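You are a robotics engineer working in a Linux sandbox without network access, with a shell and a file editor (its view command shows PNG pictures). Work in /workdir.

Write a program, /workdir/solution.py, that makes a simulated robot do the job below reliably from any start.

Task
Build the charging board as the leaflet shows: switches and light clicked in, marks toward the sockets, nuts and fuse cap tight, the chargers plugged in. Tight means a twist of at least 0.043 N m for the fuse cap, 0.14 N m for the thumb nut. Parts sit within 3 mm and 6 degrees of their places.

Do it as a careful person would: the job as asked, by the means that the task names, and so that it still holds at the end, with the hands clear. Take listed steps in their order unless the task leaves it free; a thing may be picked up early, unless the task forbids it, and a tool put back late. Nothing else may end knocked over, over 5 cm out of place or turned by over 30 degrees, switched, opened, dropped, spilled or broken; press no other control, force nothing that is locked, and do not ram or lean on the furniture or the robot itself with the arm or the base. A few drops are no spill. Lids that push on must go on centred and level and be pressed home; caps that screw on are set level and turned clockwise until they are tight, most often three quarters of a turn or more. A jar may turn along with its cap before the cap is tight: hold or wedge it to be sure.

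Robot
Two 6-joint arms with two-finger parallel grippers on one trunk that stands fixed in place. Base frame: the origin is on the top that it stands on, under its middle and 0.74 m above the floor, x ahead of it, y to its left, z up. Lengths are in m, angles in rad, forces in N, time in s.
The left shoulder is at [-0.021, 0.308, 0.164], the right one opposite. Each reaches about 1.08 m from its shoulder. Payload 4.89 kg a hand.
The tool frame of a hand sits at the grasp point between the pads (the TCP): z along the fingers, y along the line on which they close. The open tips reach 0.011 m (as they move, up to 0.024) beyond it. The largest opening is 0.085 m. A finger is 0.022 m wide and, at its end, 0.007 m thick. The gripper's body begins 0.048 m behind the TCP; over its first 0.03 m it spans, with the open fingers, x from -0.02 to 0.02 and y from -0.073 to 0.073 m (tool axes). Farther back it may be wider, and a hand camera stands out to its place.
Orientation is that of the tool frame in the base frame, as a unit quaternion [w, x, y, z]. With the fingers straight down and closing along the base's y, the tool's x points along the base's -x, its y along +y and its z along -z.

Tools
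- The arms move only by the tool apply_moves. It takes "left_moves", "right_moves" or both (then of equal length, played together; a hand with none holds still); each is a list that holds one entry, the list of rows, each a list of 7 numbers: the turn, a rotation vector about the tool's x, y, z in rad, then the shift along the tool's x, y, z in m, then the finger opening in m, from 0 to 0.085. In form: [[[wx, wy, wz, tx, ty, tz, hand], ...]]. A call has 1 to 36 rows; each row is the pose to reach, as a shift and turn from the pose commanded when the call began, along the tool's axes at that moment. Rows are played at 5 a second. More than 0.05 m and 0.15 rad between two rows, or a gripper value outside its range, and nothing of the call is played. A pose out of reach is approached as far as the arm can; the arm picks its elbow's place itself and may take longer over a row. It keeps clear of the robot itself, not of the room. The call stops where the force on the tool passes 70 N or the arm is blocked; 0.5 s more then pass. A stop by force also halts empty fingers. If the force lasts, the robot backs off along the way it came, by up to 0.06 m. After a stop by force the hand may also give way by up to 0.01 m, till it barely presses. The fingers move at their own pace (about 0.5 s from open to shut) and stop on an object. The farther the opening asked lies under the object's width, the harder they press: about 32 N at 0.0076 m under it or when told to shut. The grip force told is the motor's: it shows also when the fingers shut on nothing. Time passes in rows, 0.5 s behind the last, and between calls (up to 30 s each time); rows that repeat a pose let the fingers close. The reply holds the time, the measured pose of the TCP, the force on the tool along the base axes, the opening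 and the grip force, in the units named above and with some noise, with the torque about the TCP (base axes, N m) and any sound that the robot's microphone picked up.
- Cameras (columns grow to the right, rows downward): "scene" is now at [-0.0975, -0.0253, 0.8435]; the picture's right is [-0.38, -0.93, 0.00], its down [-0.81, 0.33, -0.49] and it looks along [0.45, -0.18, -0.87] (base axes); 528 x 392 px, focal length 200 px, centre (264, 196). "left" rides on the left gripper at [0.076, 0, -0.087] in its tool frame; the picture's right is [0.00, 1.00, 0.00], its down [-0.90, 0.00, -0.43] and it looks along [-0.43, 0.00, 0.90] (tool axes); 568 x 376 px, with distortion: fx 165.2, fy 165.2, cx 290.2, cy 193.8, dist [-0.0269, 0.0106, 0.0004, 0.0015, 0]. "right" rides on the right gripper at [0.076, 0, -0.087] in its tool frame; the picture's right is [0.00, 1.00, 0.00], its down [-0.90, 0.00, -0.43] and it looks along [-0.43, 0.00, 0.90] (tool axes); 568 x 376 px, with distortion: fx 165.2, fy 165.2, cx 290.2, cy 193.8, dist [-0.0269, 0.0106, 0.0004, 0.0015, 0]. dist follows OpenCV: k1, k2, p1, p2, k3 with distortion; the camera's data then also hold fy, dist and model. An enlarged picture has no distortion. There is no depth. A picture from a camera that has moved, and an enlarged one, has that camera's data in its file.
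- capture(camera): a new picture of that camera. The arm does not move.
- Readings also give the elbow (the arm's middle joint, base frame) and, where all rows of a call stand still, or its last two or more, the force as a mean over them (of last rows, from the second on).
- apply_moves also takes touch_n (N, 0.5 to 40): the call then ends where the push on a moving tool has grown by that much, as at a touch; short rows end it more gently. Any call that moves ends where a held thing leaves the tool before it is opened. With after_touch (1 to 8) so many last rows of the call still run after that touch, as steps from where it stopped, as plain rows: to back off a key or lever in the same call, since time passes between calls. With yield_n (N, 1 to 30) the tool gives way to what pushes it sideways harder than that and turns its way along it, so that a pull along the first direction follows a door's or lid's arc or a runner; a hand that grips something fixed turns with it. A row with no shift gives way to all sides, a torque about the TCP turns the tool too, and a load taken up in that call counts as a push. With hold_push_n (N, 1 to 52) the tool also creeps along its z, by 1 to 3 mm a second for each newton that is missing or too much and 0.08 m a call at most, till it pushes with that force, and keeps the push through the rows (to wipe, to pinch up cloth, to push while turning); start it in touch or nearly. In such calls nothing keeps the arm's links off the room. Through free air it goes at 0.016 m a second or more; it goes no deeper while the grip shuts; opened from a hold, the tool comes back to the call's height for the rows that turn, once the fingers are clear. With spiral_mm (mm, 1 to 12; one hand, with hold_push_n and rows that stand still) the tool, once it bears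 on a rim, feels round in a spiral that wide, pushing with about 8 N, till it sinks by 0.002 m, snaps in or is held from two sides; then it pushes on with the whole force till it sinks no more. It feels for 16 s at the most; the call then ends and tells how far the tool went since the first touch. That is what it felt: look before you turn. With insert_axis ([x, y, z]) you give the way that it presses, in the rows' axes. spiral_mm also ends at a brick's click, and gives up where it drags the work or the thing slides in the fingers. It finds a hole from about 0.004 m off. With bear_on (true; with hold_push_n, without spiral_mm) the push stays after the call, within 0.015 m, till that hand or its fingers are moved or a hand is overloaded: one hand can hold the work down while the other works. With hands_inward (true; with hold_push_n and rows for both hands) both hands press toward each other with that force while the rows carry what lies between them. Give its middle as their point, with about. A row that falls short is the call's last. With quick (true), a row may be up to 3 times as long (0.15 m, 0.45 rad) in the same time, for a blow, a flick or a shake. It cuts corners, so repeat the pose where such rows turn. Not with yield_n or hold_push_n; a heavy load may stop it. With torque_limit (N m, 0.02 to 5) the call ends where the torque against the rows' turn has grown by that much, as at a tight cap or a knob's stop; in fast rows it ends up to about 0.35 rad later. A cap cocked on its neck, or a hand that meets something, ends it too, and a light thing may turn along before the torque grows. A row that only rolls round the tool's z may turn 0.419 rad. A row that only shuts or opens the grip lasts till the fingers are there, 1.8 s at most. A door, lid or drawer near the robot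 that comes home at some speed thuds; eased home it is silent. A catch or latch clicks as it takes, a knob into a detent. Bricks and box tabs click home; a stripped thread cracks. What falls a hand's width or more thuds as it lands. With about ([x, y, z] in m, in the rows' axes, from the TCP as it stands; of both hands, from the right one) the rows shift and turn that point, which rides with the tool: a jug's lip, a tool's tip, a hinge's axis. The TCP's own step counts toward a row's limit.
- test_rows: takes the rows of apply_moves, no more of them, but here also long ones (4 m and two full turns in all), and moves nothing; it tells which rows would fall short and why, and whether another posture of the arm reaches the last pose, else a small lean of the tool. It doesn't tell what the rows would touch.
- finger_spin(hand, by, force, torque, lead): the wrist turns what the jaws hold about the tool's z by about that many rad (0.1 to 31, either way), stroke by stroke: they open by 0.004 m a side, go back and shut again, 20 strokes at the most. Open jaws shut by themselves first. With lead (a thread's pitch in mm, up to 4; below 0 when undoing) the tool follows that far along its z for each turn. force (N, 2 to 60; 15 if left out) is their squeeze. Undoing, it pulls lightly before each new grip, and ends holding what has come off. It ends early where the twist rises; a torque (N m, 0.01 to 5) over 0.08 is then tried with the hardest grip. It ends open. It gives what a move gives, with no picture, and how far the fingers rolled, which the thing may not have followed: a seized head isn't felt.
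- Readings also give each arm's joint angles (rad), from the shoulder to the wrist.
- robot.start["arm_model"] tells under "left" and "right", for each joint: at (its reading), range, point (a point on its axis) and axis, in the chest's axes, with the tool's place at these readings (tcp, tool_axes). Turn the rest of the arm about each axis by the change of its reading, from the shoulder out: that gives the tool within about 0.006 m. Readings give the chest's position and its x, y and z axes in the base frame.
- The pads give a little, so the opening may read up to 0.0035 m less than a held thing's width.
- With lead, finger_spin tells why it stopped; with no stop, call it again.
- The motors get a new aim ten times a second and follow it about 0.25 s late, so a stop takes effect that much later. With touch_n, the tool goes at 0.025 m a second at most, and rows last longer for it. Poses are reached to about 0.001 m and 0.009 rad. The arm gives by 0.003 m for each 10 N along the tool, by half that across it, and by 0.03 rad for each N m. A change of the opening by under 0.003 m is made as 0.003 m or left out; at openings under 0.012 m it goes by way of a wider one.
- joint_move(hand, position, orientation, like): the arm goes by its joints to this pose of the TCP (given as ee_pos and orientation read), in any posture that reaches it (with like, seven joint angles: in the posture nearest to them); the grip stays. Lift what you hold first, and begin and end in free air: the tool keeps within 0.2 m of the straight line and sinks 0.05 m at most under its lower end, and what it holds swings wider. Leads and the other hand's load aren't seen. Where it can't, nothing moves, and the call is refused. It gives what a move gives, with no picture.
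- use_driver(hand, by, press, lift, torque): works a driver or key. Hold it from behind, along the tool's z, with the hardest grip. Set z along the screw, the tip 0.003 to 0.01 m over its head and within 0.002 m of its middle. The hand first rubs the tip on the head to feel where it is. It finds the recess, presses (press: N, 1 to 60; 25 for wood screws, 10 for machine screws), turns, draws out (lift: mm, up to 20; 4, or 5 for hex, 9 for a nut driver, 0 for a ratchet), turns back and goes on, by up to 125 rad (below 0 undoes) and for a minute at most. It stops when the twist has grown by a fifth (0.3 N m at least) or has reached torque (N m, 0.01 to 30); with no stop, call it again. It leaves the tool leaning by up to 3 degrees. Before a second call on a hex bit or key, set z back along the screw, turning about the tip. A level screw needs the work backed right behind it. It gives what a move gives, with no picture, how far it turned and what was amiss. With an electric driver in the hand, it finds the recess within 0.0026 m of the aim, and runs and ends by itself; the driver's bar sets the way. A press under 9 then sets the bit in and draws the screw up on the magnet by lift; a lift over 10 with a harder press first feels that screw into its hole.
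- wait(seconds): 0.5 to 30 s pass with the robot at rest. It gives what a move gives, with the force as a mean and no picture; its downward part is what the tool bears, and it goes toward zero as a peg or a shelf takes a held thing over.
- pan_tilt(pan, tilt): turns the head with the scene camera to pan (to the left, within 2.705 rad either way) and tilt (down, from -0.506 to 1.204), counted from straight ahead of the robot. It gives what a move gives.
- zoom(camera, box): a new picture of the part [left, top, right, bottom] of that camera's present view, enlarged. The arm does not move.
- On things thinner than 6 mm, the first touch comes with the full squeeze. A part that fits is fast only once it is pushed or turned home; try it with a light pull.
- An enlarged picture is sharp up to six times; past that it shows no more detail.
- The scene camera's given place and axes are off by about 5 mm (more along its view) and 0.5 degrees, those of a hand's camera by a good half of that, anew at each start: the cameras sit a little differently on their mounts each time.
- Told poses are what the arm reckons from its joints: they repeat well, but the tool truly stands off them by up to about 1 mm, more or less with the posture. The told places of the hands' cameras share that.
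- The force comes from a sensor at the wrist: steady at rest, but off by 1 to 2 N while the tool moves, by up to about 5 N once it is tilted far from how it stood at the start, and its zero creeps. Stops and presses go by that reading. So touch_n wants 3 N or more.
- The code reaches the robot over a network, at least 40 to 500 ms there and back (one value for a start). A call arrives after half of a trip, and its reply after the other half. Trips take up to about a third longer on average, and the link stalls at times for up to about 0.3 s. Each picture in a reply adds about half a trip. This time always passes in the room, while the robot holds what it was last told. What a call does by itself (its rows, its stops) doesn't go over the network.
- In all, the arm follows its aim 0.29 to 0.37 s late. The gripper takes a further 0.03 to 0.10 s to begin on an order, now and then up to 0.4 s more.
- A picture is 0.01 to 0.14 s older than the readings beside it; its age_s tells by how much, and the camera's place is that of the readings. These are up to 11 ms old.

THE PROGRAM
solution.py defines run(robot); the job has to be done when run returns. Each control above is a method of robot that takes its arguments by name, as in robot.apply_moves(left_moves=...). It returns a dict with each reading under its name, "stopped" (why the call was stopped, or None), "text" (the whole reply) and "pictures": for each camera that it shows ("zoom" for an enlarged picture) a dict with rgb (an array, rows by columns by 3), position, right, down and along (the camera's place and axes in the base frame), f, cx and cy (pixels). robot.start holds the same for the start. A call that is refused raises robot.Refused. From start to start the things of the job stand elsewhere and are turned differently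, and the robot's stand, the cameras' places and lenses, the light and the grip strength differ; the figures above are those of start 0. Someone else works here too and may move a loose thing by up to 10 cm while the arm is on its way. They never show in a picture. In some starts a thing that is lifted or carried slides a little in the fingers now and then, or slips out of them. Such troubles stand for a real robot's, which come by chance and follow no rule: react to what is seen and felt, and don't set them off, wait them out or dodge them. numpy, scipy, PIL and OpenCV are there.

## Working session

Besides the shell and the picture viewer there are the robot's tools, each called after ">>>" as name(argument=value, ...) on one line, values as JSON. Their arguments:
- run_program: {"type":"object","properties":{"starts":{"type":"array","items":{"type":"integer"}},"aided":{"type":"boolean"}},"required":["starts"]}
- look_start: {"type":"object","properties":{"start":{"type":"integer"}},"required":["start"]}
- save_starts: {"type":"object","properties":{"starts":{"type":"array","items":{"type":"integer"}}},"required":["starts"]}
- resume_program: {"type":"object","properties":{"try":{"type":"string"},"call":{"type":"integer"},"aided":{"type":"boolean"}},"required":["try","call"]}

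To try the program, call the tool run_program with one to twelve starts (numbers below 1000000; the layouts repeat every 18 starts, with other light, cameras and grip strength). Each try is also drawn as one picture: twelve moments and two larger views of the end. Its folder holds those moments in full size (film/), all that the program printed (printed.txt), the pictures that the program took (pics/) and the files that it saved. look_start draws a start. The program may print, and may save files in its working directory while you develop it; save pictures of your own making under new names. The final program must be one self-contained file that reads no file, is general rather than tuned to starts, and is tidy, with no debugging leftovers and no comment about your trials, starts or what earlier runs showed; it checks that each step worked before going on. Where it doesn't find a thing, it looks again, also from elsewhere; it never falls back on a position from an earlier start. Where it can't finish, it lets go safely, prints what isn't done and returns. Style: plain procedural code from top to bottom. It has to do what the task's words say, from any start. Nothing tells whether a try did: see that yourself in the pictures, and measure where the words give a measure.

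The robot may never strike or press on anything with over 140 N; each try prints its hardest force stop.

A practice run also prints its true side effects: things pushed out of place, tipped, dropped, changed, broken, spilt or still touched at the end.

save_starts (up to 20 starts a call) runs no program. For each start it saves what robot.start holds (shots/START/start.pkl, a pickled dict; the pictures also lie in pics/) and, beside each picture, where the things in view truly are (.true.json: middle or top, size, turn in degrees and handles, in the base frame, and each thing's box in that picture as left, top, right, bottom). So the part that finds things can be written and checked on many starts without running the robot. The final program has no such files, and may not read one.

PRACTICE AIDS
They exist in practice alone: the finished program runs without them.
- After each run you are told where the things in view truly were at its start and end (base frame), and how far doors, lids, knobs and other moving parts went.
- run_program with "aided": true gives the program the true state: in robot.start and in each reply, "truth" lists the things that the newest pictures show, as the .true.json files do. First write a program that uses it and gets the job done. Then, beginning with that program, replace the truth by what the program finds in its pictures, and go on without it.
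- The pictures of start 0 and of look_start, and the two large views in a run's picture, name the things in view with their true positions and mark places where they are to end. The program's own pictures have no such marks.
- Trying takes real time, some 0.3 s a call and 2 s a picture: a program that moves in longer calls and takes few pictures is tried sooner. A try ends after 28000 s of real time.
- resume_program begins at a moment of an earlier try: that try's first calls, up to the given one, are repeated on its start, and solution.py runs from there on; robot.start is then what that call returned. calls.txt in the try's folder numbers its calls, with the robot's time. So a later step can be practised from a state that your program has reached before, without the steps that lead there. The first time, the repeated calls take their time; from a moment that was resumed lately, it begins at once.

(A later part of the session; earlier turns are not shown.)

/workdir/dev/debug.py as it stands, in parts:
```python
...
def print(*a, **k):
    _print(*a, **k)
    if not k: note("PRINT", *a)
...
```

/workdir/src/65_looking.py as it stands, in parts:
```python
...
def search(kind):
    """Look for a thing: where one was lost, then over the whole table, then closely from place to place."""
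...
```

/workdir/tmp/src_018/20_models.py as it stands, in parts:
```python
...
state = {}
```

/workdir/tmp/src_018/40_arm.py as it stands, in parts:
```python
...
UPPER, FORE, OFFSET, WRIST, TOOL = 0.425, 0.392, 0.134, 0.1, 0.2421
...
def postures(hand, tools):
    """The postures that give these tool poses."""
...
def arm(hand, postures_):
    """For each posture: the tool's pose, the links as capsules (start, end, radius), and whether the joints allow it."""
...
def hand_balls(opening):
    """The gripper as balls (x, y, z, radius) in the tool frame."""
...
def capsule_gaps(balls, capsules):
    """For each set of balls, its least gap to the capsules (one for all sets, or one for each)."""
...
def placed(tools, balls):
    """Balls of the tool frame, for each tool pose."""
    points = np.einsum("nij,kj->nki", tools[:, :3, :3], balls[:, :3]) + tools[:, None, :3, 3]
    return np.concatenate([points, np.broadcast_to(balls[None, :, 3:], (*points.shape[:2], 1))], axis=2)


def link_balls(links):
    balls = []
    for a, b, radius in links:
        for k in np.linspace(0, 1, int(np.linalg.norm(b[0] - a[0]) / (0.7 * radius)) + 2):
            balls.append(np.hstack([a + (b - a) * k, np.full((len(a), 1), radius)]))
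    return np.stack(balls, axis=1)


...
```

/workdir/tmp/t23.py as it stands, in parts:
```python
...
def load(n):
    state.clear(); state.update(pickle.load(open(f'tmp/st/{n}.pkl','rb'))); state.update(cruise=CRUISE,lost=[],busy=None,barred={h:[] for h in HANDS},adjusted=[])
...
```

```bash
cd /workdir; export OMP_NUM_THREADS=1 OPENBLAS_NUM_THREADS=1; ls runs/*/limits.pkl; cat > tmp/t25.py <<'E'
exec(open('/workdir/tmp/t24.py').read().split("if sys.argv[0]")[0])
load(0); state['room']=[]
out=pickle.load(open(glob.glob('runs/*/limits.pkl')[0],'rb'))
def info(T):
    st=postures('right',T); tools,links,ok=arm('right',st)
    e=links[2][1]-links[2][0]; k=links[4][1]-links[4][0]; fold=np.arccos((e[0]@k[0])/UPPER/FORE)
    fingers, upper, lower = placed(tools, hand_balls(.085)), link_balls(links[1:4]), link_balls(links[4:])
    far=st[0,1]
    return st[0], fold, capsule_gaps(lower,links[:2])[0], capsule_gaps(link_balls(links[6:]),links[2:3])[0], capsule_gaps(fingers,links[:3])[0], capsule_gaps(fingers,links[4:6])[0], np.degrees(np.arccos(-T[2,2]))
rows=[]
for seq,text in out:
    m=re.search(r"\(row (\d+): ([^;]*)",text)
    k=int(m[1])-1 if m else len(seq)-1
    if k<9: continue
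    i=info(seq[k-1] if m else seq[k])
    rows.append((m[2][:40] if m else 'OK',i))
import collections
print(collections.Counter(r[0] for r in rows))
for why,i in sorted(rows,key=lambda r:(r[1][6]>1,r[1][0][2])):
    if i[6]<15 and i[0][2]<0.11: print(why.ljust(40),i[0].round(3),'fold %.3f'%i[1],(np.array(i[2:6])*1e3).round(0),'tilt %.0f'%i[6])
E
python tmp/t25.py
```

```text
runs/012_start8/limits.pkl
Counter({"the arm would meet the robot's body": 222, 'OK': 10, 'joint 6 at its end (1 is at the shoulder': 8, "the arm can't take that pose from this p": 2})
the arm would meet the robot's body      [-1.048  0.206  0.03   0.     1.571 -0.423] fold 2.777 [32. 37. 53. 73.] tilt 0
the arm would meet the robot's body      [-0.993  0.206  0.03  -0.     1.571 -2.793] fold 2.777 [32. 37. 85. 73.] tilt 0
OK                                       [-0.82   0.262  0.03   0.     1.571 -3.055] fold 2.668 [ 76.  75. 138.  73.] tilt 0
the arm would meet the robot's body      [-1.599  0.211  0.03   0.     1.571 -0.924] fold 2.768 [36. 40. 83. 73.] tilt 0
the arm would meet the robot's body      [-0.754  0.206  0.03   0.     1.571  0.613] fold 2.777 [32. 37. 63. 73.] tilt 0
the arm would meet the robot's body      [-1.265  0.206  0.03   0.     1.571  0.862] fold 2.777 [32. 37. 79. 73.] tilt 0
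the arm would meet the robot's body      [-0.97   0.206  0.03  -0.     1.571 -1.229] fold 2.777 [32. 37. 79. 73.] tilt 0
the arm would meet the robot's body      [-1.183  0.206  0.03  -0.     1.571 -0.803] fold 2.777 [32. 37. 71. 73.] tilt 0
the arm would meet the robot's body      [-1.54   0.206  0.03   0.     1.571 -2.406] fold 2.777 [32. 37. 93. 73.] tilt 0
OK                                       [-0.704  0.297  0.03  -0.     1.571 -3.046] fold 2.590 [105. 102. 173.  73.] tilt 0
the arm would meet the robot's body      [-1.214  0.206  0.03  -0.     1.571  1.885] fold 2.777 [32. 37. 79. 73.] tilt 0
the arm would meet the robot's body      [-1.379  0.211  0.03  -0.     1.571  2.459] fold 2.768 [36. 40. 97. 73.] tilt 0
the arm would meet the robot's body      [-0.778  0.206  0.03  -0.     1.571 -1.637] fold 2.777 [32. 37. 78. 73.] tilt 0
the arm would meet the robot's body      [-1.725  0.211  0.03   0.     1.571 -1.173] fold 2.768 [36. 40. 85. 73.] tilt 0
the arm would meet the robot's body      [-1.666  0.211  0.03  -0.     1.571 -0.594] fold 2.768 [36. 40. 65. 73.] tilt 0
the arm would meet the robot's body      [-0.588  0.206  0.03   0.     1.571 -2.642] fold 2.777 [32. 37. 88. 73.] tilt 0
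the arm would meet the robot's body      [-1.137  0.206  0.03   0.     1.571  0.701] fold 2.777 [32. 37. 68. 73.] tilt 0
the arm would meet the robot's body      [-1.139  0.206  0.03  -0.     1.571 -0.117] fold 2.777 [32. 37. 47. 73.] tilt 0
the arm would meet the robot's body      [-1.665  0.211  0.03   0.     1.571 -0.017] fold 2.768 [36. 40. 51. 73.] tilt 0
the arm would meet the robot's body      [-0.959  0.206  0.03   0.     1.571  2.352] fold 2.777 [32. 37. 92. 73.] tilt 0
the arm would meet the robot's body      [-1.663  0.211  0.03  -0.     1.571 -1.746] fold 2.768 [36. 40. 82. 73.] tilt 0
the arm would meet the robot's body      [-1.289  0.206  0.03  -0.     1.571  2.094] fold 2.777 [32. 37. 83. 73.] tilt 0
the arm would meet the robot's body      [-1.543  0.172  0.06   0.     1.571 -0.778] fold 2.767 [32. 42. 31. 73.] tilt 0
the arm would meet the robot's body      [-1.348  0.172  0.06  -0.     1.571  1.181] fold 2.767 [32. 42. 40. 73.] tilt 0
OK                                       [-1.104  0.192  0.06   0.     1.571 -3.075] fold 2.741 [44. 51. 67. 73.] tilt 0
the arm would meet the robot's body      [-1.427  0.172  0.06  -0.     1.571  1.711] fold 2.767 [32. 42. 37. 73.] tilt 0
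the arm would meet the robot's body      [-1.189  0.187  0.06  -0.     1.571  0.168] fold 2.748 [41. 48. 23. 73.] tilt 0
the arm would meet the robot's body      [-0.934  0.172  0.06   0.     1.571  2.242] fold 2.767 [32. 42. 48. 73.] tilt 0
the arm would meet the robot's body      [-1.596  0.169  0.06   0.002  1.555 -2.112] fold 2.769 [31. 41. 40. 74.] tilt 1
the arm would meet the robot's body      [-1.607  0.172  0.06   0.     1.571 -2.735] fold 2.767 [32. 42. 51. 73.] tilt 0
the arm would meet the robot's body      [-1.61   0.172  0.06  -0.     1.571  2.303] fold 2.767 [32. 42. 50. 73.] tilt 0
the arm would meet the robot's body      [-1.132  0.172  0.06   0.     1.571  1.898] fold 2.767 [32. 42. 39. 73.] tilt 0
the arm would meet the robot's body      [-1.846  0.172  0.06  -0.     1.571 -0.495] fold 2.767 [32. 42. 17. 73.] tilt 0
the arm would meet the robot's body      [-1.711  0.172  0.06   0.     1.571  2.052] fold 2.767 [32. 42. 42. 73.] tilt 0
the arm would meet the robot's body      [-1.776  0.172  0.06   0.     1.571 -2.299] fold 2.767 [32. 42. 49. 73.] tilt 0
the arm would meet the robot's body      [-1.022  0.182  0.06  -0.     1.571  0.327] fold 2.754 [38. 46. 22. 73.] tilt 0
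the arm would meet the robot's body      [-1.201  0.172  0.06   0.     1.571  1.918] fold 2.767 [32. 42. 39. 73.] tilt 0
the arm would meet the robot's body      [-1.353  0.172  0.06  -0.     1.571 -1.708] fold 2.767 [32. 42. 37. 73.] tilt 0
the arm would meet the robot's body      [-0.769  0.167  0.06   0.     1.571 -1.005] fold 2.772 [30. 40. 39. 73.] tilt 0
the arm would meet the robot's body      [-1.468  0.172  0.06  -0.     1.571 -2.342] fold 2.767 [32. 42. 51. 73.] tilt 0
joint 6 at its end (1 is at the shoulder [-0.781  0.167  0.06  -0.     1.571 -3.086] fold 2.772 [30. 40. 42. 73.] tilt 0
the arm would meet the robot's body      [-1.673  0.172  0.06   0.     1.571  1.195] fold 2.767 [32. 42. 39. 73.] tilt 0
the arm would meet the robot's body      [-1.874  0.156  0.1   -0.     1.571 -1.102] fold 2.687 [62. 72. 24. 73.] tilt 0
the arm would meet the robot's body      [-0.852  0.172  0.1    0.     1.571  0.008] fold 2.674 [67. 76. 13. 73.] tilt 0
the arm would meet the robot's body      [-1.085  0.162  0.1    0.007  1.57  -1.916] fold 2.680 [65. 74. 27. 73.] tilt 0
the arm would meet the robot's body      [-1.012  0.172  0.1    0.     1.571  0.303] fold 2.674 [67. 76. 17. 73.] tilt 0
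the arm would meet the robot's body      [-1.61   0.14   0.1    0.     1.571 -2.629] fold 2.698 [57. 67. 25. 73.] tilt 0
the arm would meet the robot's body      [-0.802  0.172  0.1    0.     1.571  0.074] fold 2.674 [67. 76. 13. 73.] tilt 0
the arm would meet the robot's body      [-1.26   0.14   0.1    0.     1.571 -0.759] fold 2.698 [57. 67.  5. 73.] tilt 0
the arm would meet the robot's body      [-1.748  0.151  0.1    0.     1.571 -0.944] fold 2.691 [60. 70. 24. 73.] tilt 0
the arm would meet the robot's body      [-1.884  0.162  0.1   -0.     1.571  1.596] fold 2.683 [63. 73. 25. 73.] tilt 0
the arm would meet the robot's body      [-1.381  0.151  0.1   -0.     1.571 -0.927] fold 2.691 [60. 70. 24. 73.] tilt 0
the arm would meet the robot's body      [-0.718  0.162  0.1    0.     1.571 -1.753] fold 2.683 [63. 73. 25. 73.] tilt 0
the arm would meet the robot's body      [-1.345  0.156  0.1    0.     1.571  1.975] fold 2.687 [62. 72. 22. 73.] tilt 0
the arm would meet the robot's body      [-1.522  0.14   0.1    0.     1.571  0.815] fold 2.698 [57. 67. 14. 73.] tilt 0
the arm would meet the robot's body      [-0.884  0.156  0.1   -0.     1.571  0.603] fold 2.687 [62. 72. 15. 73.] tilt 0
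the arm would meet the robot's body      [-1.499  0.177  0.1   -0.     1.571 -0.164] fold 2.669 [69. 77. 19. 73.] tilt 0
the arm would meet the robot's body      [-1.835  0.146  0.1   -0.     1.571 -0.908] fold 2.695 [59. 69. 18. 73.] tilt 0
the arm would meet the robot's body      [-0.972  0.156  0.1   -0.     1.571  1.125] fold 2.687 [62. 72. 23. 73.] tilt 0
the arm would meet the robot's body      [-1.151  0.146  0.1    0.     1.571  0.708] fold 2.695 [59. 69. 12. 73.] tilt 0
the arm would meet the robot's body      [-0.771  0.156  0.1    0.     1.571 -1.19 ] fold 2.687 [62. 72. 22. 73.] tilt 0
the arm would meet the robot's body      [-1.896  0.14   0.1    0.     1.571 -2.591] fold 2.698 [57. 67. 26. 73.] tilt 0
the arm would meet the robot's body      [-0.724  0.162  0.1   -0.     1.571 -1.909] fold 2.683 [63. 73. 26. 73.] tilt 0
the arm would meet the robot's body      [-1.687  0.172  0.1    0.     1.571  0.379] fold 2.674 [67. 76. 19. 73.] tilt 0
the arm would meet the robot's body      [-1.348  0.146  0.1   -0.     1.571  0.678] fold 2.695 [59. 69. 10. 73.] tilt 0
the arm would meet the robot's body      [-1.004  0.172  0.1    0.     1.571  0.169] fold 2.674 [67. 76. 14. 73.] tilt 0
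the arm would meet the robot's body      [-1.817  0.146  0.1   -0.     1.571  0.919] fold 2.695 [59. 69. 19. 73.] tilt 0
the arm would meet the robot's body      [-1.263  0.219  0.03  -0.036  1.499 -0.432] fold 2.778 [33. 36. 64. 74.] tilt 5
the arm would meet the robot's body      [-1.324  0.18   0.03   0.094  1.409 -1.617] fold 2.773 [33. 39. 60. 74.] tilt 11
the arm would meet the robot's body      [-1.486  0.129  0.03   0.244  1.546  2.023] fold 2.771 [32. 41. 25. 74.] tilt 14
the arm would meet the robot's body      [-0.912  0.19   0.03   0.053  1.507 -1.411] fold 2.774 [33. 38. 66. 74.] tilt 5
the arm would meet the robot's body      [-1.643  0.204  0.03   0.029  1.721 -2.572] fold 2.769 [36. 40. 90. 72.] tilt 9
the arm would meet the robot's body      [-1.368  0.224  0.03  -0.037  1.36   1.176] fold 2.777 [34. 36. 97. 75.] tilt 12
the arm would meet the robot's body      [-1.057  0.261  0.03  -0.169  1.564  0.988] fold 2.781 [ 33.  34. 127.  73.] tilt 10
the arm would meet the robot's body      [-1.238  0.131  0.03   0.227  1.602 -1.201] fold 2.775 [31. 39. 25. 73.] tilt 13
the arm would meet the robot's body      [-1.28   0.25   0.03  -0.134  1.582  1.493] fold 2.781 [ 33.  35. 111.  73.] tilt 8
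the arm would meet the robot's body      [-0.714  0.147  0.06   0.079  1.807 -0.905] fold 2.773 [30. 40. 23. 71.] tilt 14
the arm would meet the robot's body      [-1.341  0.147  0.06   0.071  1.739 -2.947] fold 2.768 [31. 42. 30. 72.] tilt 10
the arm would meet the robot's body      [-1.345  0.153  0.06   0.045  1.508 -1.485] fold 2.766 [32. 43. 22. 74.] tilt 4
the arm would meet the robot's body      [-1.427  0.153  0.06   0.158  1.686  0.6  ] fold 2.717 [53. 60. 18. 73.] tilt 11
the arm would meet the robot's body      [-1.407  0.233  0.06  -0.144  1.355 -1.852] fold 2.774 [33. 38. 90. 75.] tilt 15
the arm would meet the robot's body      [-0.709  0.175  0.06  -0.01   1.708 -2.709] fold 2.773 [30. 39. 53. 72.] tilt 8
the arm would meet the robot's body      [-1.271  0.119  0.06   0.21   1.622  2.535] fold 2.732 [45. 56. 22. 73.] tilt 12
joint 6 at its end (1 is at the shoulder [-1.913  0.169  0.06   0.092  1.507 -3.077] fold 2.724 [50. 57. 54. 74.] tilt 6
the arm would meet the robot's body      [-1.384  0.154  0.1    0.079  1.372 -2.064] fold 2.668 [69. 78. 26. 74.] tilt 12
the arm would meet the robot's body      [-0.939  0.153  0.1   -0.044  1.578 -2.785] fold 2.708 [53. 64. 30. 73.] tilt 3
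the arm would meet the robot's body      [-0.731  0.181  0.1   -0.17   1.485 -2.244] fold 2.750 [37. 48. 42. 74.] tilt 11
the arm would meet the robot's body      [-1.684  0.162  0.1   -0.122  1.496 -1.208] fold 2.738 [41. 53. 19. 74.] tilt 8
the arm would meet the robot's body      [-1.052  0.156  0.1   -0.104  1.623 -2.449] fold 2.732 [44. 56. 31. 73.] tilt 7
the arm would meet the robot's body      [-0.778  0.157  0.1    0.045  1.574  1.386] fold 2.667 [69. 79. 22. 73.] tilt 3
the arm would meet the robot's body      [-1.357  0.159  0.1   -0.098  1.346  0.899] fold 2.743 [40. 52. 26. 75.] tilt 14
```

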